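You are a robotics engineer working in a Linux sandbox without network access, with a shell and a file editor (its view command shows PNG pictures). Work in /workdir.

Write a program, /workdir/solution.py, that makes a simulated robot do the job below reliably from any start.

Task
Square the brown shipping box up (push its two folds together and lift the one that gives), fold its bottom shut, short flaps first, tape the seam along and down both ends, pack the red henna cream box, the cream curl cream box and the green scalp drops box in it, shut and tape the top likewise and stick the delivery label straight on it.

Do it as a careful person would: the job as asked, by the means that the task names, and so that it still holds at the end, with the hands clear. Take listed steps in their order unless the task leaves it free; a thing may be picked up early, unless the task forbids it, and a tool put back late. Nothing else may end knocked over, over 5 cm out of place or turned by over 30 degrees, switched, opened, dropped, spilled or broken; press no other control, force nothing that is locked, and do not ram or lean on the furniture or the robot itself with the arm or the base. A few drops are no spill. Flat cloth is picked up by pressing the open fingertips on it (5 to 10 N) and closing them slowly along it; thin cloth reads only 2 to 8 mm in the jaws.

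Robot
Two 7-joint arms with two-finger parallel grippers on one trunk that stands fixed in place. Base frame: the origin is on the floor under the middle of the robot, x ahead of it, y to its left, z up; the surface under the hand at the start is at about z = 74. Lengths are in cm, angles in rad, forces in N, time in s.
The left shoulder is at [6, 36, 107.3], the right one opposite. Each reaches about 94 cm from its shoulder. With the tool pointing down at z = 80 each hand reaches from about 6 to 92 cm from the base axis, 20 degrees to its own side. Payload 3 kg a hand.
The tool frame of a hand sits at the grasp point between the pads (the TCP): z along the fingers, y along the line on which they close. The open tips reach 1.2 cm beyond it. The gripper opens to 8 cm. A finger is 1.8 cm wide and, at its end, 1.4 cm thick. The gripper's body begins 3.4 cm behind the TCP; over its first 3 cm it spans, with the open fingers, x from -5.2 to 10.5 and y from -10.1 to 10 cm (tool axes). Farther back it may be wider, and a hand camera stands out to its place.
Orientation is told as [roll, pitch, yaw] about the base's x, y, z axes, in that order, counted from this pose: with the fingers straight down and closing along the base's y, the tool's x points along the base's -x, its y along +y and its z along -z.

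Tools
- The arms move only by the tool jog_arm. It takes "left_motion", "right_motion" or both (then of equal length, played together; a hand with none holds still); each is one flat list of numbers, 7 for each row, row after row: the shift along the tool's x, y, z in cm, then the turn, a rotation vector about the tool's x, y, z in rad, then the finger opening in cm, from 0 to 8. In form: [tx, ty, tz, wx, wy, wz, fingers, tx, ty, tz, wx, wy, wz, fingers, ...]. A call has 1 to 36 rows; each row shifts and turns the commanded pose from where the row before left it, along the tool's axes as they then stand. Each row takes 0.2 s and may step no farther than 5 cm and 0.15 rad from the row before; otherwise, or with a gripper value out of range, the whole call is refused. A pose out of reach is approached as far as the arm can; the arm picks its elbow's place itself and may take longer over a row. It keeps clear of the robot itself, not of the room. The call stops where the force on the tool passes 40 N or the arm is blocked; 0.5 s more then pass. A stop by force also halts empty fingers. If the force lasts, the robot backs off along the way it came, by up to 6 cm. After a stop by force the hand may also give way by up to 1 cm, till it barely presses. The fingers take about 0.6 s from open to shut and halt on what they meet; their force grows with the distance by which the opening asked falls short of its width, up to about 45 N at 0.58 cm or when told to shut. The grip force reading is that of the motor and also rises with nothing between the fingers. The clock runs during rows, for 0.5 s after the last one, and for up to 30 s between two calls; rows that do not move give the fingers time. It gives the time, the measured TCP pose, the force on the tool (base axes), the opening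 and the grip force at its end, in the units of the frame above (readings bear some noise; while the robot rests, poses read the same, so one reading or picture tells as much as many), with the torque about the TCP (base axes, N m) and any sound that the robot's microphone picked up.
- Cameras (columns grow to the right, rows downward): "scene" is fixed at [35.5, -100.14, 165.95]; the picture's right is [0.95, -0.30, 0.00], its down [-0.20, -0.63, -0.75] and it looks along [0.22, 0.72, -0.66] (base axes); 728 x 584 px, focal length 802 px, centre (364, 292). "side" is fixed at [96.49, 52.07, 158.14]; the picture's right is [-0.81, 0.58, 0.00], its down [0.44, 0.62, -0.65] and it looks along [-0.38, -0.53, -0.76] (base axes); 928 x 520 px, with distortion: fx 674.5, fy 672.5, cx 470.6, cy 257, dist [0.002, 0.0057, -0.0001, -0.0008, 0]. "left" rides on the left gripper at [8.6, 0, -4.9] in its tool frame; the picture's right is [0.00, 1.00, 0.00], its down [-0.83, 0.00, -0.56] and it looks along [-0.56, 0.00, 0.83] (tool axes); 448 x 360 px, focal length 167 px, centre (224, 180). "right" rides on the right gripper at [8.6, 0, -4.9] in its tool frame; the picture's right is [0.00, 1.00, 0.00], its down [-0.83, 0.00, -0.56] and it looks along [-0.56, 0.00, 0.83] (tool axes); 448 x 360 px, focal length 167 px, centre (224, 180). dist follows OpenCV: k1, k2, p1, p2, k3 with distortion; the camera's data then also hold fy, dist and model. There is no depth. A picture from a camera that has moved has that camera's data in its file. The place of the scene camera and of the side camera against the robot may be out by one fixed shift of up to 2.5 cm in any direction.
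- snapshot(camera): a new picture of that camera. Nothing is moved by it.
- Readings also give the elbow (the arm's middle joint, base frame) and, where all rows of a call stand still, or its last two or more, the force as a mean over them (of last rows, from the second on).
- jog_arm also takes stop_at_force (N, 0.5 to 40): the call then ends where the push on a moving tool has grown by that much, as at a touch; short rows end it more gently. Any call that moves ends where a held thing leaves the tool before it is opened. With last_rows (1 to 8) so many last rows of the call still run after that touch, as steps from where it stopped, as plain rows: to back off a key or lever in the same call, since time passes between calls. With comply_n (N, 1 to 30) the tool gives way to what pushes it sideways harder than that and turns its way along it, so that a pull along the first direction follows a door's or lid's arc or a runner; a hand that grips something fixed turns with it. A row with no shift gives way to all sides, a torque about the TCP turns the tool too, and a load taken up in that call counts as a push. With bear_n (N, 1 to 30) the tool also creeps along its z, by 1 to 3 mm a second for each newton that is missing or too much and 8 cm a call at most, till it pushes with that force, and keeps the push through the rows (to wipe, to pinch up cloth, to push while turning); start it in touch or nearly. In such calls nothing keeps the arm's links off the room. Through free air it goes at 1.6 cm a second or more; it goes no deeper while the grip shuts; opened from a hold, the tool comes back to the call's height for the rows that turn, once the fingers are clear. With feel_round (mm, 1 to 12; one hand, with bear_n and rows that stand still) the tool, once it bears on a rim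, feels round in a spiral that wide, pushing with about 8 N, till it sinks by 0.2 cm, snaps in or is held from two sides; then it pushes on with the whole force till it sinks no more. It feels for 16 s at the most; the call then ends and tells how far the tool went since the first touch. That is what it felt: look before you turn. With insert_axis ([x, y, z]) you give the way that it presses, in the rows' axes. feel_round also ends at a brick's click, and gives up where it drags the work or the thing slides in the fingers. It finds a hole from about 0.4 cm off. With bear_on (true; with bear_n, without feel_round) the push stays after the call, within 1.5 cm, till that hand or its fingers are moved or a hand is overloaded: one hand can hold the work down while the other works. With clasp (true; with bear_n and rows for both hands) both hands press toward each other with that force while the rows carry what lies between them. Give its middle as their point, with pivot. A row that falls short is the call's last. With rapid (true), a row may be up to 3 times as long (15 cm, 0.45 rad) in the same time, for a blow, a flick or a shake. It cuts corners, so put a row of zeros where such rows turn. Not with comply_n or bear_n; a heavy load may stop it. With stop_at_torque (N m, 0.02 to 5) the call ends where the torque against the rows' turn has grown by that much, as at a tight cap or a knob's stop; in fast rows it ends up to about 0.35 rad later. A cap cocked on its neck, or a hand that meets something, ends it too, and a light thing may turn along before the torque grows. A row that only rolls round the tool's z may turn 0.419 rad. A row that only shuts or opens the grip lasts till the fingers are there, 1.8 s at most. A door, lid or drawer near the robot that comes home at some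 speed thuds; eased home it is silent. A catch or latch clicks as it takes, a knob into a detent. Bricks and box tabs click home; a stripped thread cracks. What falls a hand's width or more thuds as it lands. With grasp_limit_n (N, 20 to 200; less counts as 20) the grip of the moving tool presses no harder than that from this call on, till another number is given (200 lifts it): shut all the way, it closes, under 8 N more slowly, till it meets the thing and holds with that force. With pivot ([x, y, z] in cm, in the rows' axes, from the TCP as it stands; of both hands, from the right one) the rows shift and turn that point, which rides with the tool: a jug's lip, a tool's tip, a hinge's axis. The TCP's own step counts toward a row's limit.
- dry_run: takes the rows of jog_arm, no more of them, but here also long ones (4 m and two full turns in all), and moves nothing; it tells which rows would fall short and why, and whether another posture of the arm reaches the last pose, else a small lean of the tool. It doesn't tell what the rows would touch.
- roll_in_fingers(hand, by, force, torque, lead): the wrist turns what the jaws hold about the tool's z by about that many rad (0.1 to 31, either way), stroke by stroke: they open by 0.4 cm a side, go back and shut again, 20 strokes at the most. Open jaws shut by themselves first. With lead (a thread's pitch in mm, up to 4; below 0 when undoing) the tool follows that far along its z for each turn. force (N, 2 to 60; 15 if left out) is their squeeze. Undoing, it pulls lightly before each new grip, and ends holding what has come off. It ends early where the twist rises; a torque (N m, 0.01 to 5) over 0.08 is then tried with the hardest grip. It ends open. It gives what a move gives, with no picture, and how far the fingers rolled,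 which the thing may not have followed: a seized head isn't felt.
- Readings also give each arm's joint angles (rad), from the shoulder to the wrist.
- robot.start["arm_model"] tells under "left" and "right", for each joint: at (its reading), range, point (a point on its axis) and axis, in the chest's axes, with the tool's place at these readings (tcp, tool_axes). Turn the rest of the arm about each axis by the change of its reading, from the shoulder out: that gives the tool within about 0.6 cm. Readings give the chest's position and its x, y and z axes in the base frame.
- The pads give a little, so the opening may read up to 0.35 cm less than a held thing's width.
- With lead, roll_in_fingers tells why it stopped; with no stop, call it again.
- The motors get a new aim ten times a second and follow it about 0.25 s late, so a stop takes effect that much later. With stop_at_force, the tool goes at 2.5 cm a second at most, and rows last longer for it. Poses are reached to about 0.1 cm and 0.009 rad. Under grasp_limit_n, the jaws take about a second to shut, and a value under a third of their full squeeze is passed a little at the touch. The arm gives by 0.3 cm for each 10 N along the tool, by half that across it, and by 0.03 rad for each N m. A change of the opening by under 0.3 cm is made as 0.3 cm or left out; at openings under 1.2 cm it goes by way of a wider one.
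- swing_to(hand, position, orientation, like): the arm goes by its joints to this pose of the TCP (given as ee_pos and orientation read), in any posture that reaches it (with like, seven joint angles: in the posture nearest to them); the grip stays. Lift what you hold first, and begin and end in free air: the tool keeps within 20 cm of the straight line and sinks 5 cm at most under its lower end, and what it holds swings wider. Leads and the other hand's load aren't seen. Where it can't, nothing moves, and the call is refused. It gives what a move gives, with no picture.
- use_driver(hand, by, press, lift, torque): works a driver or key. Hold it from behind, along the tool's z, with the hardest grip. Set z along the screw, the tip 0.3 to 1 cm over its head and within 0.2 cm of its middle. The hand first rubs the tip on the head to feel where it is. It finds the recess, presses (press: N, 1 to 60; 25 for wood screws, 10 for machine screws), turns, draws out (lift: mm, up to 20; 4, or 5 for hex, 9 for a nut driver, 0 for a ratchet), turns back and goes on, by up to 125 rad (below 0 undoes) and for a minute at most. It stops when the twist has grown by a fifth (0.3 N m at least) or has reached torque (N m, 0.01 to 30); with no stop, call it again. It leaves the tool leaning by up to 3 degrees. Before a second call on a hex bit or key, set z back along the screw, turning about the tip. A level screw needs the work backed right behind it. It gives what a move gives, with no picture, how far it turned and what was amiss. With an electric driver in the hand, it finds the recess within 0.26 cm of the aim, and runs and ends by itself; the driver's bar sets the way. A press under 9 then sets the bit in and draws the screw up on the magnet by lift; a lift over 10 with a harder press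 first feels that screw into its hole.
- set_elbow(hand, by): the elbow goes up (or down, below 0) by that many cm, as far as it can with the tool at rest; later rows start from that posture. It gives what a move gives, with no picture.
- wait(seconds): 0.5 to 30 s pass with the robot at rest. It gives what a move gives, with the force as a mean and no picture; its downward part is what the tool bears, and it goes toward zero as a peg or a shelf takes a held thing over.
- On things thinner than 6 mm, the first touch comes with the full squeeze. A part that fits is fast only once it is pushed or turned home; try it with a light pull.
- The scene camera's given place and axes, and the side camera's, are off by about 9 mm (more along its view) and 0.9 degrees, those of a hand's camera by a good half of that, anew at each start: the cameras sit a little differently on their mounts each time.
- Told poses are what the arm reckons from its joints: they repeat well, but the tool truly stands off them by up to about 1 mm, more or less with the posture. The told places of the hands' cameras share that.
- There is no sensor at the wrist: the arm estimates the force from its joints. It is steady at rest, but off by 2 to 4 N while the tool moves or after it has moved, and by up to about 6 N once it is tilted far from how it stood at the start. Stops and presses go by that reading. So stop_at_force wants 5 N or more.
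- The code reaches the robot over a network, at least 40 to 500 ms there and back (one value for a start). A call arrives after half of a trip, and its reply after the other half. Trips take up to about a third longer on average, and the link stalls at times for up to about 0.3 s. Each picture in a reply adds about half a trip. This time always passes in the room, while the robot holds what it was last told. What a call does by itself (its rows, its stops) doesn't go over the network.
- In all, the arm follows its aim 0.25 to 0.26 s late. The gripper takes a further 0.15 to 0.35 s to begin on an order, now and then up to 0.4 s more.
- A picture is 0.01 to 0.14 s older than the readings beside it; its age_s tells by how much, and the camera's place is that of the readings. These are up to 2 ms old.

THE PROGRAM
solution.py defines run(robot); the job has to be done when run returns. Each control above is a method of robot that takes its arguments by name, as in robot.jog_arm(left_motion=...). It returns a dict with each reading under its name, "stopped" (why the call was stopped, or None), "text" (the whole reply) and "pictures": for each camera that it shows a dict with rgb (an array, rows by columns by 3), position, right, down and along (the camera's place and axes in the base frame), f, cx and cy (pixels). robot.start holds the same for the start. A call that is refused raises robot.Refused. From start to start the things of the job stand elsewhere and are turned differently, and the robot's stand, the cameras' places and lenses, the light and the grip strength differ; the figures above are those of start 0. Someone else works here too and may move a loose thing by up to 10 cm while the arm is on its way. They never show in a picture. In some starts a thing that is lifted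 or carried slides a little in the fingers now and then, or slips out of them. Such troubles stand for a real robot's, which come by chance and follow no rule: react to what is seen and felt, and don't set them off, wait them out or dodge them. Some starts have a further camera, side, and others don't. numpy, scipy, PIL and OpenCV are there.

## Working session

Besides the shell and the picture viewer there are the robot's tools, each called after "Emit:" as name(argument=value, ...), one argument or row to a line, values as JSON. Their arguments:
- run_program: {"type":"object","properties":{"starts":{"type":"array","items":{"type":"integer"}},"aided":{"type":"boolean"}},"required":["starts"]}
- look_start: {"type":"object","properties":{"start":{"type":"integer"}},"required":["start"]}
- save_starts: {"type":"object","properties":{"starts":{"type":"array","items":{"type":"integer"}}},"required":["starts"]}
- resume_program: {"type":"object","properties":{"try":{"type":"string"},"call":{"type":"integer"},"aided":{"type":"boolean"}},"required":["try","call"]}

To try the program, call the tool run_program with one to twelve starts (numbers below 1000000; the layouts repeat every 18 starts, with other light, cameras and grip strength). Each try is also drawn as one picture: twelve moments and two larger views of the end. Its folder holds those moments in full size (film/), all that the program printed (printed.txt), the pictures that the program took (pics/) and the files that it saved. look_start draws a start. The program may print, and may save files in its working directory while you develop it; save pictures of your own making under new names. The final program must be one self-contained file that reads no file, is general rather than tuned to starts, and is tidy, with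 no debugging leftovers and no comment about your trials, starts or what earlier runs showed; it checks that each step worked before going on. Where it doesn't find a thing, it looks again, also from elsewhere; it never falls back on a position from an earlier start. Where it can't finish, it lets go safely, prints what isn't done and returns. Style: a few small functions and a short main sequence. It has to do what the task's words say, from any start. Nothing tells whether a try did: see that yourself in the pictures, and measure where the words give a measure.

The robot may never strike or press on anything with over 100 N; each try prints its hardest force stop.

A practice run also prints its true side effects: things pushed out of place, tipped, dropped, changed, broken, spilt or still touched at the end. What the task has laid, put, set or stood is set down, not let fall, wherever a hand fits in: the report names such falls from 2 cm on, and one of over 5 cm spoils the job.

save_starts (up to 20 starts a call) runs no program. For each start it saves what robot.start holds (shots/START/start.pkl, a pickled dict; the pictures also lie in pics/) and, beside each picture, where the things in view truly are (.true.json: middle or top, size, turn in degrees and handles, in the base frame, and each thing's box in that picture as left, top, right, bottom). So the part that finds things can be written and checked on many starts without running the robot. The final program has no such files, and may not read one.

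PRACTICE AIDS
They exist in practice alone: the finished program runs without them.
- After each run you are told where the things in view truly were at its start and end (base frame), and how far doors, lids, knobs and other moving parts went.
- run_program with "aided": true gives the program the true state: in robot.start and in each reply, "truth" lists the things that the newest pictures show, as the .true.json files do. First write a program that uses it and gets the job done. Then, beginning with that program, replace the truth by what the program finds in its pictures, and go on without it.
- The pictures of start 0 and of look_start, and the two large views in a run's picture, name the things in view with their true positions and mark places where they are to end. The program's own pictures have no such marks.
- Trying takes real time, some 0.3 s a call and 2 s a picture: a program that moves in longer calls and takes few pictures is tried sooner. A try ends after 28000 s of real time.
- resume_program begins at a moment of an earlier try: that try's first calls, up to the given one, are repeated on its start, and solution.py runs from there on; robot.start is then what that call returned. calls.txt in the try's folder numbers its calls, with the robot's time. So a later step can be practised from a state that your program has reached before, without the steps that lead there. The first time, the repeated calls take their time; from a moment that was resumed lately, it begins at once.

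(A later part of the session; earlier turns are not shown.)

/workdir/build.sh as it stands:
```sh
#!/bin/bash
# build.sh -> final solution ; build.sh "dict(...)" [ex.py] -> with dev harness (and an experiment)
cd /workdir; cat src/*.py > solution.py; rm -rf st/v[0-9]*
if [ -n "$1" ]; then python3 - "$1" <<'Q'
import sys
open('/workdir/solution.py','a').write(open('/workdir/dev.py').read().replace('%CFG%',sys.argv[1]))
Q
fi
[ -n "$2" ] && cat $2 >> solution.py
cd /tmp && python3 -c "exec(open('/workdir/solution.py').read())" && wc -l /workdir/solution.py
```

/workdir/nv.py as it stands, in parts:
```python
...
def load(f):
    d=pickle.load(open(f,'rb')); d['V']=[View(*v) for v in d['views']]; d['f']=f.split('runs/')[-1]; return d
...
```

```bash
cd /workdir
cat lg.sh tl.sh ex.py nv.py; ls runs | tail -30; ls runs/070_start13; ./lg.sh 070_start13 110 135 230
```

```text
#!/bin/bash
# lg.sh RUN from to [width]: log lines between two call numbers
awk -v a=$2 -v b=$3 '/^#/{n=substr($1,2)+0} n>=a&&n<=b' /workdir/runs/$1/log.txt | grep -v " snap " | sed 's/ jog_  */ /; s/ g8.0//g; s/ e 0,0,0 / /g' | cut -c1-${4:-190}
#!/bin/bash
# tl.sh RUN : compact taping log
grep -v " snap \|^    fit" /workdir/runs/$1/log.txt | sed -n '/take_gun/,$p' | sed 's/ || .* B / B /; s/ || .*//; s/go:[0-9]* //; s/ jog_  */ /; s/ e [-0-9.,]* / /g; s/ g8.0//g; s/!! heard://; s/|[rl] [-0-9.,]* //g; s/ q[-0-9.,]*//g; s/:[0-9]* / /' | cut -c1-${2:-130}
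def check_gun(bot, handle): pass
_go = Bot.go
def go(bot, left=(), right=(), **k):
    if bot.holding == 'gun' and len(right) > 2 and not left:
        for w in right: _go(bot, (), [w], **k)
        return False
    return _go(bot, left, right, **k)
Bot.go = go
def ex5(bot):
    bot.work = vec(55, -19, 4); tape(bot)
EX[5] = ex5
# offline access to notes
import pickle,glob,sys,os
src=''.join(open(f).read() for f in sorted(glob.glob('/workdir/src/*.py'))); exec(src)
def load(f):
    d=pickle.load(open(f,'rb')); d['V']=[View(*v) for v in d['views']]; d['f']=f.split('runs/')[-1]; return d
def notes(pat): return [load(f) for p in pat.split(',') for f in sorted(glob.glob('/workdir/runs/'+p))]
def sheet(ims,cols,w=None,name='a'):
    if w: ims=[cv2.resize(i,(w,int(w*i.shape[0]/i.shape[1])),interpolation=cv2.INTER_AREA if w<i.shape[1] else cv2.INTER_CUBIC) for i in ims]
    ims=list(ims)+[ims[0]*0]*(-len(ims)%cols)
    cv2.imwrite(f'/workdir/v/{name}.png',np.vstack([np.hstack(ims[k:k+cols]) for k in range(0,len(ims),cols)])[...,::-1])
def pic(d,k,g=.7): return np.ascontiguousarray((255*(d['views'][k][1]['rgb']/255.)**g).astype('u1'))
def txt(i,t): cv2.putText(i,t,(3,14),0,.45,(255,255,0),1); return i
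def fm(v,n=1): return ','.join('%.*f'%(n,x) for x in np.atleast_1d(v))
055_start0
056_start0
057_start0
057_start13
057_start5
058_start13
059_start13
059_start14
059_start16
059_start2
060_start13
061_start13
062_start13
063_start1
063_start12
063_start13
063_start14
063_start16
063_start3
063_start6
063_start8
064_start13
065_start12
065_start13
065_start2
066_start13
067_start13
068_start13
069_start13
070_start13
calls.txt
film
film.png
log.txt
n114_box.pkl
n122_box.pkl
n170_box.pkl
pics
printed.txt
solution.py
state5.pkl
#111 watch:651 |l 43.5,1.5,111.2 e 0.1,0.1,0 F -3,0,0 q-0.1,-0.4,0.7,2.3,0.6,0.9,-1.2 E2,30,139 |r 43.5,-41.6,111.1 F 1,2,1 q0.2,-0.6,-0.5,2.5,0.1,1.2,-1.7 E-4,-42,138 || W=88 bb=48 fb=49 lb=99 rb=99 B 42.3,-27.5,87.6 y-27 t90
#112 watch:652 |l 43.6,1.4,111.2 e 0.1,0,0.1 F -3,-1,0 q0,-0.3,0.7,2.3,0.6,0.9,-1.2 E2,31,139 |r 43.5,-41.6,111.2 F 1,1,1 q0.2,-0.6,-0.5,2.5,0.1,1.2,-1.7 E-4,-42,138
    box 92.65 46.5,-20.1,-27.3,2.7,90.0,89.2,47.8,62.5 q0.75 err 0,-0.2,-0.3,0.3
#115 shift_box:918 |l 52.3,-9.0,89.7 e 0.1,0.1,-0.1 F -4,1,-2 g5.0 q0.1,0.7,0.6,1.8,0.6,1.0,-1.7 E31,29,127 |r 40.9,-31.1,89.8 F 1,0,-1 g5.0 q0.6,-0.2,-0.8,2.8,1.2,0.8,-2.1 E9,-42,139
#116 shift_box:919 |l 51.4,-10.8,89.8 e 0.1,0.2,0 F -2,4,-2 g5.0 q0.1,0.7,0.6,1.8,0.6,1.0,-1.7 E31,29,127 |r 41.8,-29.3,89.8 e 0,-0.1,0 F -0,-1,0 g5.0 q0.7,-0.2,-0.8,2.8,1.2,0.8,-2.1 E10,-41,139 || W=88 bb=48 fb=49 lb=99 rb=99 B 4
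#117 shift_box:920 |l 49.5,-9.9,89.8 e 0,0.2,0 F -5,4,0 g5.0 q0.1,0.6,0.8,2.0,1.9,0,-2.2 E28,28,131 |r 59.8,-27.9,89.8 F 3,-1,2 g5.0 q0.5,0.7,-0.6,1.7,0.8,1.7,-2.4 E31,-29,127 || W=88 bb=48 fb=49 lb=99 rb=98 B 58.6,-26.7,87.6 y30 
#118 shift_box:921 |l 45.2,-2.3,101.8 e 0.2,0,0 F -3,-1,0 g5.0 q-0.4,-0.2,1.1,2.4,1.6,0.5,-1.6 E7,28,139 |r 64.4,-35.8,101.8 e 0.1,0,0 F 1,2,3 g5.0 q0.3,0.7,-0.7,1.3,0.8,2.0,-2.4 E32,-34,127 || W=88 bb=48 fb=49 lb=98 rb=98 B 58.6,
#119 watch:651 |l 45.2,-2.3,107.2 e 0.2,0,0.1 F -3,-1,0 g5.0 q-0.3,-0.3,1.0,2.4,1.5,0.7,-1.4 E2,27,139 |r 64.4,-35.7,107.1 F 1,2,4 g5.0 q0.3,0.7,-0.7,1.3,0.8,2.1,-2.3 E31,-34,128
#120 watch:652 |l 51.8,2.4,111.1 e 0.1,-0.1,0 F -1,0,-1 q-0.7,-0.2,1.2,2.1,0.6,1.0,-1.3 E8,28,139 |r 51.7,-40.5,111.1 F 0,3,1 q0.8,-0.5,-0.9,2.3,0,1.1,-1.5 E3,-48,138
    box 92.65 54.6,-19.0,29.4,2.2,90.0,89.2,47.0,45.7 q0.90 err 0,0,-0.6,-0.1
#123 tape:1045 swin  |l 48.0,25.0,108.0 e  F 0,-1,0 q0.2,-0.4,0,2.4,0,1.1,0.3 E3,37,140
#124 tape:1045 swin  |r 48.0,-48.0,108.0 e  F -1,2,0 q-0.1,-0.3,-0.2,2.4,-0.1,1.1,-0.2 E3,-37,140
#125 close_in:678 |r 48.0,-48.0,108.0 F -1,2,0 q-0.1,-0.3,-0.2,2.4,-0.1,1.1,-0.2 E3,-37,140
#126 close_in:681 |r 67.5,-64.1,98.8 e -0.1,0,-0.1 F 1,3,0 g6.0 q-0.2,0.5,-0.3,1.6,0.1,1.1,-0.6 E27,-43,132 || W=88 bb=48 fb=49 B 58.6,-26.7,87.6 y30 t90
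    fit gun 66.4,-64.0,2.8 q0.84 err -0.05,0.03,-0.18 t0.0
#128 close_in:681 |r 67.4,-64.0,89.8 e -0.1,0,-0.1 F 0,2,1 g6.0 q-0.2,0.6,-0.2,1.7,0.2,0.9,-0.6 E29,-43,129
    fit gun 66.2,-64.2,3.2 q0.66 err -0.25,-0.12,0.24 t0.0
#130 take_gun:996 |r 67.2,-64.1,80.4 e -0.1,0,0 F 1,2,-1 g4.5 q-0.4,0.7,0,1.9,0.4,0.3,-0.9 E30,-47,126
#131 take_gun:997 |r 67.2,-64.1,76.8 e -0.2,0,-0.1 F 0,1,0 g4.5 q-0.4,0.8,0,1.9,0.5,0.3,-0.9 E32,-47,124 || W=88 bb=48 B 58.6,-26.7,87.6 y30 t90
#132 take_gun:999 |r 67.2,-64.1,76.8 e -0.2,0,-0.1 F -0,2,1 g2.2/22 q-0.4,0.8,0,1.9,0.4,0.3,-0.9 E32,-47,124
#134 take_gun:1003 |r 67.3,-64.2,87.8 e -0.1,0,-0.2 F 1,2,-5 g2.2/22 q-0.4,0.5,-0.1,1.9,0.4,0.5,-0.8 E27,-45,130 T0.05 H -4.64,1.70,-0.03 t2 || W=88 bb=48 fb=49 B 58.6,-26.7,87.6 y30 t90
#135 run_gun:1022 |l 46.7,-23.4,99.9 e 0,0,0.2 F -1,0,0 q0.7,0.6,0.4,1.4,-0.4,1.2,1.7 E23,18,128 |r 58.0,-52.0,103.9 e 0,0,-0.1 F 1,2,-4 g2.2/22 q-0.2,-0.1,-0.1,2.3,0.1,0.6,-0.4 E11,-38,140 T-0.06 H -4.68,1.73,-0.03 t1 || W=88 bb=
```

```bash
cd /workdir; ./tl.sh 070_start13 150 | head -70; ls runs/070_start13/film; python3 - <<'E'
import pickle
for f in ('n114_box','n122_box','n170_box'):
    d=pickle.load(open(f'/workdir/runs/070_start13/{f}.pkl','rb'))
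    print(f,d['true']['label'],d['place']['label'], d['truth'].get('delivery label',{}).get('n'), [ (k,v['centre'],v.get('yaw')) for k,v in d['truth'].items() if 'feed' in k or 'leaf' in k or 'card' in k])
E
```

```text
#130 take_gun F 1,2,-1 g4.5 E30,-47,126
#131 take_gun F 0,1,0 g4.5 E32,-47,124 B 58.6,-26.7,87.6 y30 t90
#132 take_gun F -0,2,1 g2.2/22 E32,-47,124
#134 take_gun F 1,2,-5 g2.2/22 E27,-45,130 T0.05 H -4.64,1.70,-0.03 t2 B 58.6,-26.7,87.6 y30 t90
#135 run_gun F -1,0,0 E23,18,128 F 1,2,-4 g2.2/22 E11,-38,140 T-0.06 H -4.68,1.73,-0.03 t1 B 58.6,-26.7,87.6 y30 t90
#136 run_gun F 2,0,13 g7.9 E24,17,127 H -4.69,1.72,-0.02 t1 B 58.6,-26.7,87.6 y30 t90
#137 run_gun F 2,1,0 g2.2/22 E30,-46,127 T0.25 H -4.68,1.73,0.03 t91 B 58.6,-26.7,87.6 y30 t90
#138 run_gun F 1,2,-1 g2.2/22 E27,-40,132 T0.26 H -4.68,1.69,0.01 t91
#139 run_gun F 1,0,-2 g2.2/22 E28,-36,131 T0.29 H -4.65,1.71,0 t91
#140 run_gun F 2,0,-3 g2.2/22 E32,-35,127 T0.14 H -4.69,1.76,-0.04 t91
#141 run_gun F 5,4,-1 g2.5/22 E28,-36,132 T-0.63  rip H -4.48,2.40,-0.08 t89 B 58.5,-26.8,87.8 y30 t90
#142 run_gun F 0,-1,-1 g2.2/22 E30,-36,129 T0.05 H -4.91,1.75,-0.19 t89 B 58.6,-26.7,87.6 y30 t90
#143 run_gun F 0,-1,-1 g2.2/22 E31,-36,129 T0.05 H -4.96,1.70,-0.20 t89
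#144 run_gun F 0,0,-3 g2.2/22 E31,-35,129 T0.14 H -4.93,1.79,-0.18 t89
#145 run_gun F 0,-0,-1 g2.2/22 E30,-36,130 T0.10 H -4.95,1.77,-0.17 t89
#146 run_gun F 1,-1,22 g2.2/22 E30,-36,130 T0.27  rip H -4.96,1.74,-0.22 t89 B 58.6,-26.7,87.6 y30 t90
#147 run_gun F 2,2,11 g2.2/22 E23,-37,135 T0.15  rip, rip H -4.96,1.76,-0.16 t89
#148 run_gun F -1,0,1 E24,28,133 H -4.97,1.76,-0.19 t89
#149 run_gun F -2,0,12 E25,27,133 H -4.95,1.79,-0.22 t89 B 58.7,-26.8,87.6 y30 t90
#150 run_gun F 4,1,10 g2.2/22 E17,-37,138 T0.07  rip, rip H -4.94,1.77,-0.15 t89
#151 run_gun F 5,2,10 g2.2/22 E13,-37,139 T0.12  rip H -4.94,1.70,-0.20 t89
#152 run_gun F 1,0,-1 g2.2/22 E10,-37,140 T0.16 H -4.98,1.74,-0.17 t89
#153 run_gun F 1,2,-2 g2.3/22 E2,-37,140 T0.31 H -5.08,1.54,-0.30 t90
#154 run_gun F 2,2,-2 g2.3/22 E8,-40,140 T0.41 H -5.12,1.43,-0.30 t90 B 58.7,-26.8,87.6 y30 t90
#155 run_gun F -3,-2,-1 g2.4/23 E13,-41,139 T0.80  rip H -5.15,1.35,-0.36 t91 B 58.8,-26.7,87.6 y30 t90
#156 run_gun F 0,0,-1 g2.4/22 E11,-40,139 T0.40 H -5.19,1.37,-0.27 t90
#157 run_gun F 1,0,-1 g2.4/22 E5,-38,140 T0.30 H -5.12,1.34,-0.27 t90
#158 run_gun F 1,-1,-2 g2.2/22 E5,-37,140 T0.17 H -5.09,1.63,-0.27 t90
#159 run_gun F 2,0,-2 g2.2/22 E8,-37,140 T0.17 H -5.10,1.74,-0.19 t89 B 58.8,-26.7,87.6 y30 t90
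#161 run_gun F -1,-2,1 E4,30,139 F 1,2,-2 g2.2/22 E24,-44,134 T0.12 H -5.05,1.74,-0.26 t89 B 58.7,-26.6,87.6 y30 t90
#162 put_gun_back F 0,1,-3 g2.2/22 E27,-44,131 T-0.11 H -5.13,1.71,0.24 t5
#163 put_gun_back F -1,2,-4 g2.2/22 E31,-47,125 T-0.14 H -5.13,1.70,0.24 t4
#164 put_gun_back F 0,2,-1 g2.2/22 E32,-47,124 T-0.08 H -5.10,1.73,0.06 t1
#165 put_gun_back F 2,2,1 g4.5 E32,-47,124
#166 put_gun_back F 0,3,0 g4.5 E24,-43,133
#167 watch F -2,-1,-0 E4,30,139 F -1,2,0 g4.5 E21,-42,136
#168 watch F -3,0,0 E9,31,139 F 0,1,1 E5,-37,140
    box 92.65 54.6,-18.8,29.6,2.5,90.1,88.8,87.5,90.5 err 0,0.1,-0.4,0.5
#171 check_tape F -1,0,-1 E23,18,129 F -1,3,1 E4,-34,140
#173 check_tape F -1,-1,1 E8,29,139 F 2,3,1 E29,-34,130
#175 check_tape F 0,4,1 E27,-37,133
    taped True True True rip rip rip rip rip rip rip rip snap
00_198s.png
01_211s.png
02_223s.png
03_223s.png
04_235s.png
05_248s.png
06_265s.png
07_279s.png
08_295s.png
09_295s.png
10_312s.png
11_319s.png
n114_box [68.7 -0.5  2. ] [68.69148826 -0.45391315  2.01659   ] 114 [('label feeder', [71.3, -0.4, 77.7], -88.0)]
n122_box [ 67.7   1.5 -11. ] [68.69148826 -0.45391315  2.01659   ] 122 [('label feeder', [71.3, -0.4, 77.7], -88.0)]
n170_box [ 67.7   1.5 -11. ] [68.69148826 -0.45391315  2.01659   ] 170 [('label feeder', [70.3, 1.0, 77.7], -101.0)]
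```

View /workdir/runs/070_start13/film.png

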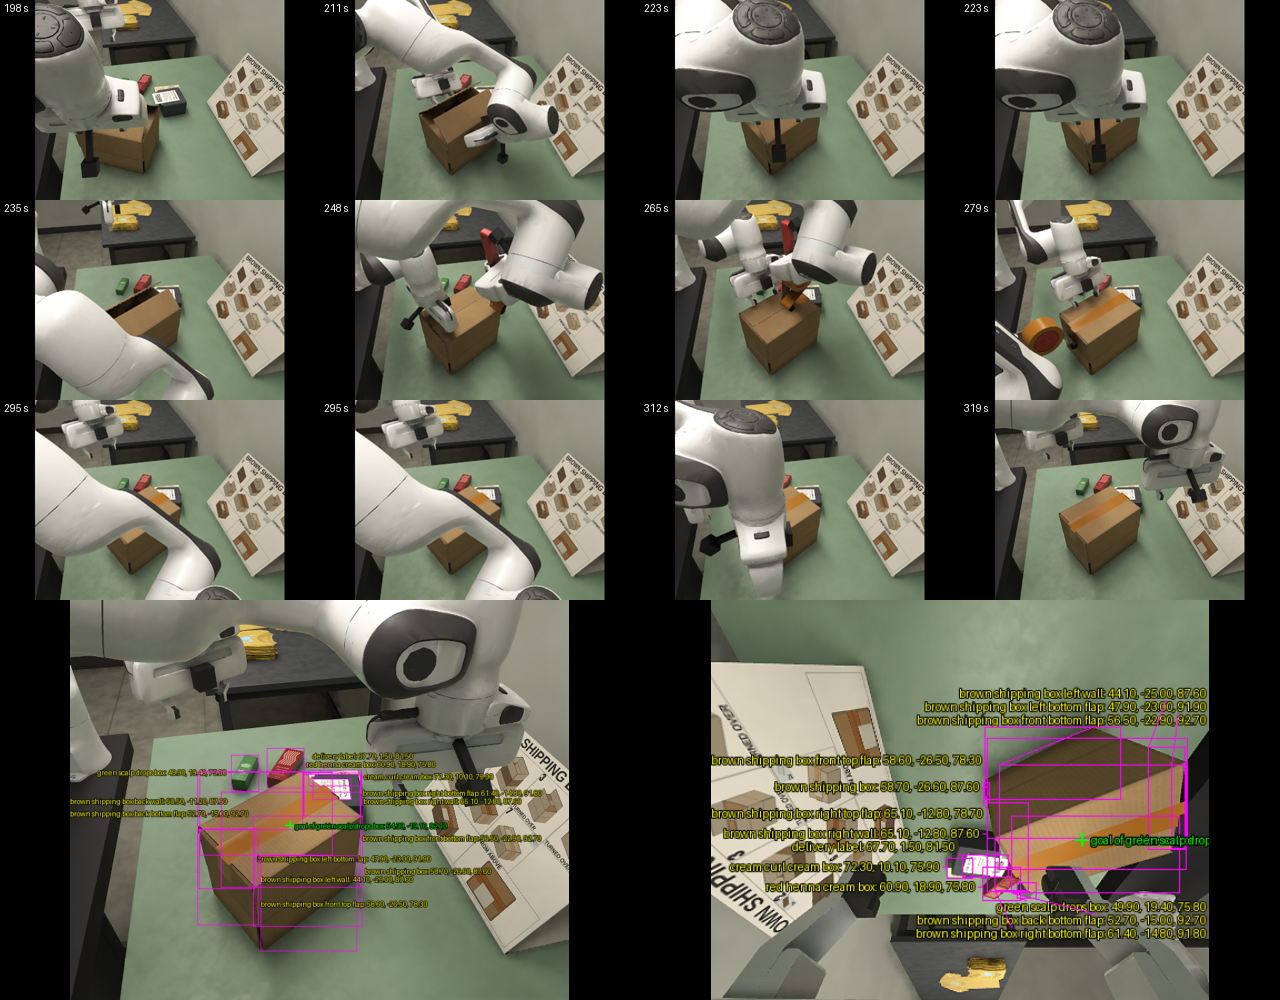

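```bash
cd /workdir; cat pl.py; cat kin.py | head -80; cat dry.py | head -60
```

```text
import sys,time
from sv import *
exec(''.join(open('src/'+f).read() for f in ('a_base.py','b_motion.py','c_vision.py','d_plan.py','e_steps.py')))
f=lambda v:','.join('%.0f'%x for x in v)
class B: pass
def draw(im,pose,fp,col):
    for a,b,c,d in fp:
        q=Frame(*pose[:3]).world([(a,c,0),(b,c,0),(b,d,0),(a,d,0)])[:,:2]
        cv2.polylines(im,[((q-CORNER)/CELL*1.5).astype(int)[:,::-1].copy()],True,col,1)
def plan(s,pics):
    bot=B(); bot.attempt=0; bot.mount={h:np.zeros(6) for h in HANDS}
    globals()['tour']=lambda b,l:pics
    t=time.time(); survey(bot); path=choose_flat_path(bot); zone=work_zone(bot,path)
    im=np.dstack([(bot.table>0)*80+(bot.room>0)*60+zone*40]*3).astype('u1'); im=cv2.resize(im,None,fx=1.5,fy=1.5)
    for p in path[[0,7,14]]: draw(im,p,FLAT,(255,160,0))
    draw(im,path[-1],SQUARING_HANDS,(255,255,0)); draw(im,bot.work,FLIPPING,(0,0,255)); draw(im,bot.place['label'],FEEDER+LABEL_HAND,(255,255,255))
    o=''
    for n in CARTONS: draw(im,bot.place[n],carton_print(n),(255,0,0))
    for k in range(4):
        w=[n for n in CARTONS if crowding(clearance(zone), bot.place[n], carton_print(n), .7)]
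        if not w: break
        n=max(w,key=lambda name: bot.place[name][1] + 99 * choose_grasp(bot, name)[1])
        if not choose_grasp(bot,n)[1]: o+=' NUDGE '+f(choose_nudge(bot,n)-bot.place[n])
        bot.place[n]=choose_parking(bot,n,zone); o+=' %s>%s'%(n,f(bot.place[n])); draw(im,bot.place[n],carton_print(n),(0,255,0))
    for n in CARTONS:
        if not choose_grasp(bot,n)[1]: o+=' late NUDGE %s '%n+f(choose_nudge(bot,n)-bot.place[n])
    print(s,'t%.1f'%(time.time()-t),'work',f(bot.work),'path',f(path[0]),f(path[7]),f(path[-1]),'crowd %.1f'%crowding(bot.room,path,FLAT,0).max(),o)
    im=im[::-1,::-1].copy(); cv2.putText(im,str(s),(4,16),0,.6,(255,255,0),2); return im
if __name__=='__main__':
    ims=[]
    for s in map(int,sys.argv[1:]):
        ims.append(plan(s,[(v['hand'],v['pic']) for v in survey_data(s)]))
    save('a',grid(ims,3))
from xlib import *
from util import load
M=load(0)['arm_model']
class Arm:
    def __init__(s,h):
        m=M[h]; s.h=h; s.q0=np.array(m['at']); s.rng=np.array(m['range']); s.P=np.array(m['point'])+A(0,0,107.3); s.W=np.array(m['axis']); s.W/=np.linalg.norm(s.W,axis=1)[:,None]
        s.p0=np.array(m['tcp'])+A(0,0,107.3); s.R0=Rot.from_matrix(np.array(m['tool_axes']).T).as_matrix()
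    def fk(s,q):
        R=np.eye(3); t=np.zeros(3); P=[];W=[]
        for i in range(7):
            P.append(R@s.P[i]+t); W.append(R@s.W[i])
            w=W[-1]; a=q[i]-s.q0[i]; K=np.array([[0,-w[2],w[1]],[w[2],0,-w[0]],[-w[1],w[0],0]]); Q=np.eye(3)+np.sin(a)*K+(1-np.cos(a))*K@K
            R=Q@R; t=Q@(t-P[-1])+P[-1]
        return R@s.p0+t,R@s.R0,np.array(P),np.array(W)
    def ik(s,p,R,q,it=80,pref=None):
        q=np.array(q,float)
        for k in range(it):
            x,X,P,W=s.fk(q); e=np.r_[(p-x)/50,Rot.from_matrix(R@X.T).as_rotvec()]
            J=np.vstack([np.cross(W,x-P).T/50,W.T]); Jp=J.T@np.linalg.inv(J@J.T+1e-3*np.eye(6))
            dq=Jp@e
            if pref is not None and k<it-10: dq+=(np.eye(7)-Jp@J)@(0.2*(pref-q))
            elif np.linalg.norm(e)<1e-4: break
            q=np.clip(q+dq*min(1,0.4/max(np.abs(dq).max(),1e-9)),s.rng[:,0],s.rng[:,1])
        x,X,P,W=s.fk(q); return q,np.linalg.norm(p-x)+50*Rot.from_matrix(R@X.T).magnitude()
    def margin(s,q): return np.minimum(q-s.rng[:,0],s.rng[:,1]-q).min()
    def solutions(s,p,R,n=30,seed=0):
        g=np.random.default_rng(seed); out=[]
        for i in range(n):
            q=np.array([0,0.3,0,2,0,0.9,-0.8])+g.uniform(-1,1,7)*A(1,.6,1,.6,2.5,1,2.5); q=np.clip(q,s.rng[:,0],s.rng[:,1])
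            q,e=s.ik(p,R,q,60,pref=A(0,0.3,0,1.8,0,1.2,-0.8))
            if e<0.1 and not any(np.abs(q-o).max()<0.5 for o in out): out.append(q)
        return sorted(out,key=lambda q:-s.margin(q))
ARM={h:Arm(h) for h in ('left','right')}
def frame(z,x):
    z=np.array(z,float); z/=np.linalg.norm(z); x=np.array(x,float); x=x-z*(x@z); x/=np.linalg.norm(x); return np.column_stack([x,np.cross(z,x),z])
def show(h,p,R,n=20):
    a=ARM[h]; S=a.solutions(np.array(p,float),R,n)
    print(h,fm(p),'z',fm(R[:,2]),'x',fm(R[:,0]))
    for q in S[:3]:
        P=a.fk(q)[2]; print('    q',fm(q,2),'m %.2f'%a.margin(q),'elbow',fm(P[3],0),'wrist',fm(P[5],0))
from boxlib import *
class Dry:
    """kinematic stand-in for Bot: tracks the waypoints with local IK and reports joint margins"""
    def __init__(s,ql=None,qr=None):
        s.q={'left':np.array(ql if ql is not None else ARM['left'].q0),'right':np.array(qr if qr is not None else ARM['right'].q0)}
        s.cmd={h:ARM[h].fk(s.q[h])[:2] for h in s.q}; s.mem={}; s.n=0; s.worst={}
    def go(s,left=None,right=None,**kw):
        s.n+=1
        for h,w in (('left',left),('right',right)):
            if w is None: continue
            for x in (w if isinstance(w,list) else [w]):
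                p=s.cmd[h][0] if x[0] is None else np.array(x[0],float); R=s.cmd[h][1] if len(x)<2 or x[1] is None else x[1]
                ms,s.q[h]=track(h,s.q[h],[(p,R)],False); s.cmd[h]=(p,R)
                if ms[0]<s.worst.get(h,(9,))[0]: s.worst[h]=(round(float(ms[0]),2),s.n,fm(p,0),fm(s.q[h],1))
        pts={}
        for h in s.q:
            p,R,P,W=ARM[h].fk(s.q[h]); K=[P[1],P[3],P[5],p-R[:,2]*21,p-R[:,2]*12]
            pts[h]=np.vstack([np.linspace(K[i],K[i+1],8) for i in range(4)])
        d=np.linalg.norm(pts['left'][:,None]-pts['right'][None],axis=2).min()
        if d<s.worst.get('d',(99,))[0]: s.worst['d']=(round(float(d),1),s.n)
    def rep(s,t): print(t,s.worst); s.worst={}
    def wait(s,*a): pass
    def snap(s,*a): pass
    def rel(s,h,*d): return (s.cmd[h][0]+np.array(d,float),)
```

```bash
cd /workdir; python3 - <<'E'
import json,glob
for s in range(18):
    T={}
    for f in glob.glob(f'shots/{s}/**/*.true.json',recursive=True)+glob.glob(f'pics/*{s}*.true.json')[:0]:
        d=json.load(open(f)); 
        for t in (d if isinstance(d,list) else d.get('things',d.values())):
            T[t['name']]=t
    if s==0: print([k for k in T if 'brown' not in k])
    g=lambda n:('%5.1f,%5.1f,%4.0f'%(*T[n]['centre'][:2],T[n].get('yaw',0)) if n in T else '-')
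    print(s,'feeder',g('label feeder'),'gun',g('red tape gun'),[ (k,T[k]['centre'][:2],T[k].get('yaw')) for k in T if not any(w in k for w in ('brown','feeder','gun','label','cream','green'))])
E
```

```text
['red henna cream box', 'cream curl cream box', 'green scalp drops box', 'delivery label', 'label feeder', 'red tape gun']
0 feeder  77.6,  4.8, -58 gun  67.0,-59.2,   2 []
1 feeder - gun - []
2 feeder - gun - []
3 feeder - gun - []
4 feeder - gun - []
5 feeder - gun - []
6 feeder - gun - []
7 feeder  75.9, 17.8, -66 gun - []
8 feeder - gun - []
9 feeder  80.8, 15.5, -72 gun - []
10 feeder - gun - []
11 feeder  77.2, 14.0,-121 gun - []
12 feeder - gun - []
13 feeder  71.3, -0.4, -88 gun - []
14 feeder  70.9,  7.7, -80 gun - []
15 feeder  82.3, -1.9, -87 gun - []
16 feeder - gun - []
17 feeder  81.4,  6.0, -64 gun - []
```

```bash
cd /workdir; cat sv.py | head -30; ls shots/0 shots/0/*|head -30; cat lay.py | head -30; ls runs/*/n*survey.pkl runs/048*/survey.pkl
```

```text
from util import *
from scipy.spatial.transform import Rotation as _R
def survey_data(s):
    V=pickle.load(open(glob.glob(f'/workdir/runs/*_start{s}/survey.pkl')[0],'rb'))
    for v in V: v['pic']['fingertips']=np.array(v['pos'])+_R.from_euler('xyz',v['ori']).as_matrix()@np.diag([-1.,1,-1])@[1,0,1.2]
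    return V
def struth(V):
    T={}
    for v in V:
        for t in v['truth'] or []: T[t['name']]=t
    return T
def flat_truth(T):
    a,b=[np.array(T['brown shipping box %s wall'%k]['centre'][:2]) for k in ('left','back')]; d=(b-a)/np.linalg.norm(b-a)
    return np.r_[a+12*d,np.degrees(np.arctan2(d[1],d[0]))]
shots/0/start.pkl

shots/0:
pics
start.pkl

shots/0/pics:
000_left.json
000_left.png
000_left.true.json
000_right.json
000_right.png
000_right.true.json
000_scene.json
000_scene.png
000_scene.true.json
000_side.json
000_side.png
000_side.true.json
from util import *
ims=[]
for s in range(18):
    st=load(s); P=st['pictures']; o=ortho(P['scene'],74.5,(15,105),(-85,60),3).copy()
    T=truth(s)
    def px(p): return (int((60-p[1])*3),int((105-p[0])*3))
    for n,t in T.items():
        if 'size' in t and 'centre' in t and 'yaw' in t and ('cream' in n or 'drops' in n or 'label' in n or 'gun' in n):
            c=np.array(t['centre'][:2]); a=np.radians(t['yaw']); R=np.array([[np.cos(a),-np.sin(a)],[np.sin(a),np.cos(a)]])
            q=[px(c+R@np.array([i*t['size'][0],j*t['size'][1]])/2) for i,j in((1,1),(1,-1),(-1,-1),(-1,1))]
            cv2.polylines(o,[np.array(q)],True,(0,0,255),1)
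    cv2.circle(o,px((60,-12)),3,(255,0,255),-1)
    cv2.putText(o,str(s)+(' side' if 'side' in P else ''),(4,16),0,0.6,(255,255,0),2); ims.append(o)
save('a',grid(ims,4))
runs/048_start18/survey.pkl
runs/048_start19/survey.pkl
runs/048_start20/survey.pkl
runs/048_start21/survey.pkl
runs/048_start22/survey.pkl
runs/048_start23/survey.pkl
runs/048_start24/survey.pkl
runs/048_start25/survey.pkl
runs/048_start26/survey.pkl
runs/049_start0/n015_survey.pkl
runs/049_start13/n015_survey.pkl
runs/049_start5/n015_survey.pkl
runs/050_start0/n015_survey.pkl
runs/050_start5/n015_survey.pkl
runs/051_start0/n015_survey.pkl
runs/051_start13/n015_survey.pkl
runs/051_start5/n015_survey.pkl
runs/057_start0/n015_survey.pkl
runs/057_start13/n015_survey.pkl
runs/057_start5/n015_survey.pkl
runs/059_start13/n015_survey.pkl
runs/059_start14/n015_survey.pkl
runs/059_start16/n015_survey.pkl
runs/059_start16/n035_survey.pkl
runs/059_start2/n015_survey.pkl
runs/063_start1/n015_survey.pkl
runs/063_start12/n015_survey.pkl
runs/063_start13/n015_survey.pkl
runs/063_start14/n015_survey.pkl
runs/063_start16/n015_survey.pkl
runs/063_start16/n035_survey.pkl
runs/063_start3/n015_survey.pkl
runs/063_start3/n035_survey.pkl
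runs/063_start6/n015_survey.pkl
runs/063_start6/n035_survey.pkl
runs/063_start8/n015_survey.pkl
```

```bash
cd /workdir; for s in 16 6 3 14 8; do echo "== $s"; awk '/^== 1/{exit} /fit|XX|work/' runs/063_start$s/log.txt | cut -c1-150; done; ./build.sh "dict(last=0)"
```

```text
== 16
    fit green 77.8,7.3,77.9 q0.97 err -0.02,-0.07,-1.06 t4.7
    fit cream 57.1,3.1,9.3 q0.98 err 0.02,-0.17,0.33 t4.7
    fit red 61.2,-10.7,-4.4 q0.92 err 0.06,-0.04,0.60 t4.7
    fit flat 70.0,-40.4,-71.7 q0.85 err 0.16,-0.26,0.02 t4.7
    fit label 98.7,-37.7,40.7 q0.20 err 12.45,-29.41,28.73 t4.7
    fit gun 62.0,-70.4,-7.7 q0.92 err 0.22,0.02,0.26 t4.7
XX survey:619 Trouble('not everything on the table was recognised')
    fit green 77.8,7.4,77.8 q0.97 err 0,-0.04,-1.21 t3.9
    fit cream 57.1,3.1,9.1 q0.97 err 0.01,-0.18,0.07 t3.9
    fit red 61.1,-10.7,-4.8 q0.88 err 0.05,0,0.18 t3.9
    fit flat 70.0,-40.3,-71.7 q0.83 err 0.15,-0.25,0.05 t3.9
    fit label 86.0,-8.3,12.6 q0.96 err -0.18,0.04,0.56 t3.9
    fit gun 62.0,-70.3,-8.2 q0.93 err 0.19,0.06,-0.17 t3.9
    work 54.0,-14.0,-19.0
== 6
    fit green 58.4,23.1,52.8 q0.79 err -0.08,0.04,0.81 t4.4
    fit cream 52.8,6.5,-95.7 q0.81 err -0.06,-0.06,0.32 t4.4
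    fit red 67.6,-5.2,-21.5 q0.87 err 0.10,-0.04,0.48 t4.4
    fit flat 64.9,-30.6,-194.5 q0.85 err 0.29,-0.15,0.25 t4.4
    fit label 103.3,-38.5,6.2 q0.18 err 23.08,-41.26,9.19 t4.4
    fit gun 67.9,-62.7,32.0 q0.91 err 0.12,-0.02,-0.01 t4.4
XX survey:619 Trouble('not everything on the table was recognised')
    fit green 58.4,23.1,52.7 q0.76 err -0.13,0.03,0.74 t4.2
    fit cream 52.8,6.5,-95.5 q0.81 err -0.06,-0.09,0.46 t4.2
    fit red 67.6,-5.2,-21.6 q0.87 err 0.09,-0.03,0.43 t4.2
    fit flat 64.6,-30.5,-194.5 q0.88 err 0.04,-0.08,0.25 t4.2
    fit label 80.1,2.8,-2.9 q0.96 err -0.08,0,0.08 t4.2
    fit gun 67.9,-62.7,32.1 q0.92 err 0.13,-0.08,0.06 t4.2
    work 54.0,-14.0,-8.0
== 3
    fit green 67.9,13.2,-64.8 q0.96 err 0.03,-0.01,0.20 t6.4
    fit cream 105.1,-39.0,9.4 q0.02 err 57.39,-53.03,61.41 t6.4
    fit red 58.5,1.8,7.5 q0.68 err 0.05,-0.02,-0.49 t6.4
    fit flat 54.4,-16.3,-169.0 q0.69 err 0.01,0.04,-0.21 t6.4
    fit label 77.8,1.1,6.1 q1.00 err -0.10,-0.03,0.09 t6.4
    fit gun 74.3,-62.6,1.8 q0.93 err -0.08,0.05,-0.22 t6.4
XX survey:619 Trouble('not everything on the table was recognised')
    fit green 67.9,13.2,-65.5 q0.97 err 0.02,0.02,-0.49 t4.1
    fit cream 47.7,14.0,-52.1 q0.86 err 0.03,0.01,-0.06 t4.1
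    fit red 58.6,1.8,7.6 q0.70 err 0.06,-0.04,-0.40 t4.1
    fit flat 54.4,-16.3,-168.9 q0.71 err -0.02,0.05,-0.12 t4.1
    fit label 77.9,1.1,5.8 q1.00 err 0,-0.01,-0.18 t4.1
    fit gun 74.3,-62.6,1.5 q0.92 err -0.09,0.08,-0.51 t4.1
    work 52.0,-14.0,-8.0
== 14
    fit green 46.9,15.0,26.8 q0.88 err -0.07,0,-0.20 t5.0
    fit cream 46.5,-3.4,61.5 q0.87 err -0.03,-0.05,-0.51 t5.0
    fit red 64.9,-9.7,2.1 q0.86 err -0.15,-0.03,0.12 t5.0
    fit flat 59.4,-36.9,-104.3 q0.83 err -0.01,-0.06,0.16 t5.0
    fit label 68.3,7.3,10.2 q0.98 err -0.09,0.02,0.25 t5.0
    fit gun 49.8,-74.9,18.4 q0.89 err 0.15,-0.08,0.45 t5.0
    work 50.0,-19.0,-19.0
== 8
    fit green 59.1,12.3,-60.4 q0.85 err -0.13,-0.08,0.59 t3.8
    fit cream 63.3,-0.3,-15.5 q0.93 err -0.11,-0.02,-0.53 t3.8
    fit red 77.5,14.9,-2.6 q0.81 err 0.01,-0.03,-0.56 t3.8
    fit flat 56.0,-30.4,-141.6 q0.85 err -0.11,-0.07,-0.04 t3.8
    fit label 88.8,-1.5,24.2 q0.97 err -0.24,0,0.21 t3.8
    fit gun 67.5,-64.5,10.7 q0.94 err -0.03,0.06,-0.30 t3.8
    work 54.0,-14.0,-19.0
1336 /workdir/solution.py
```

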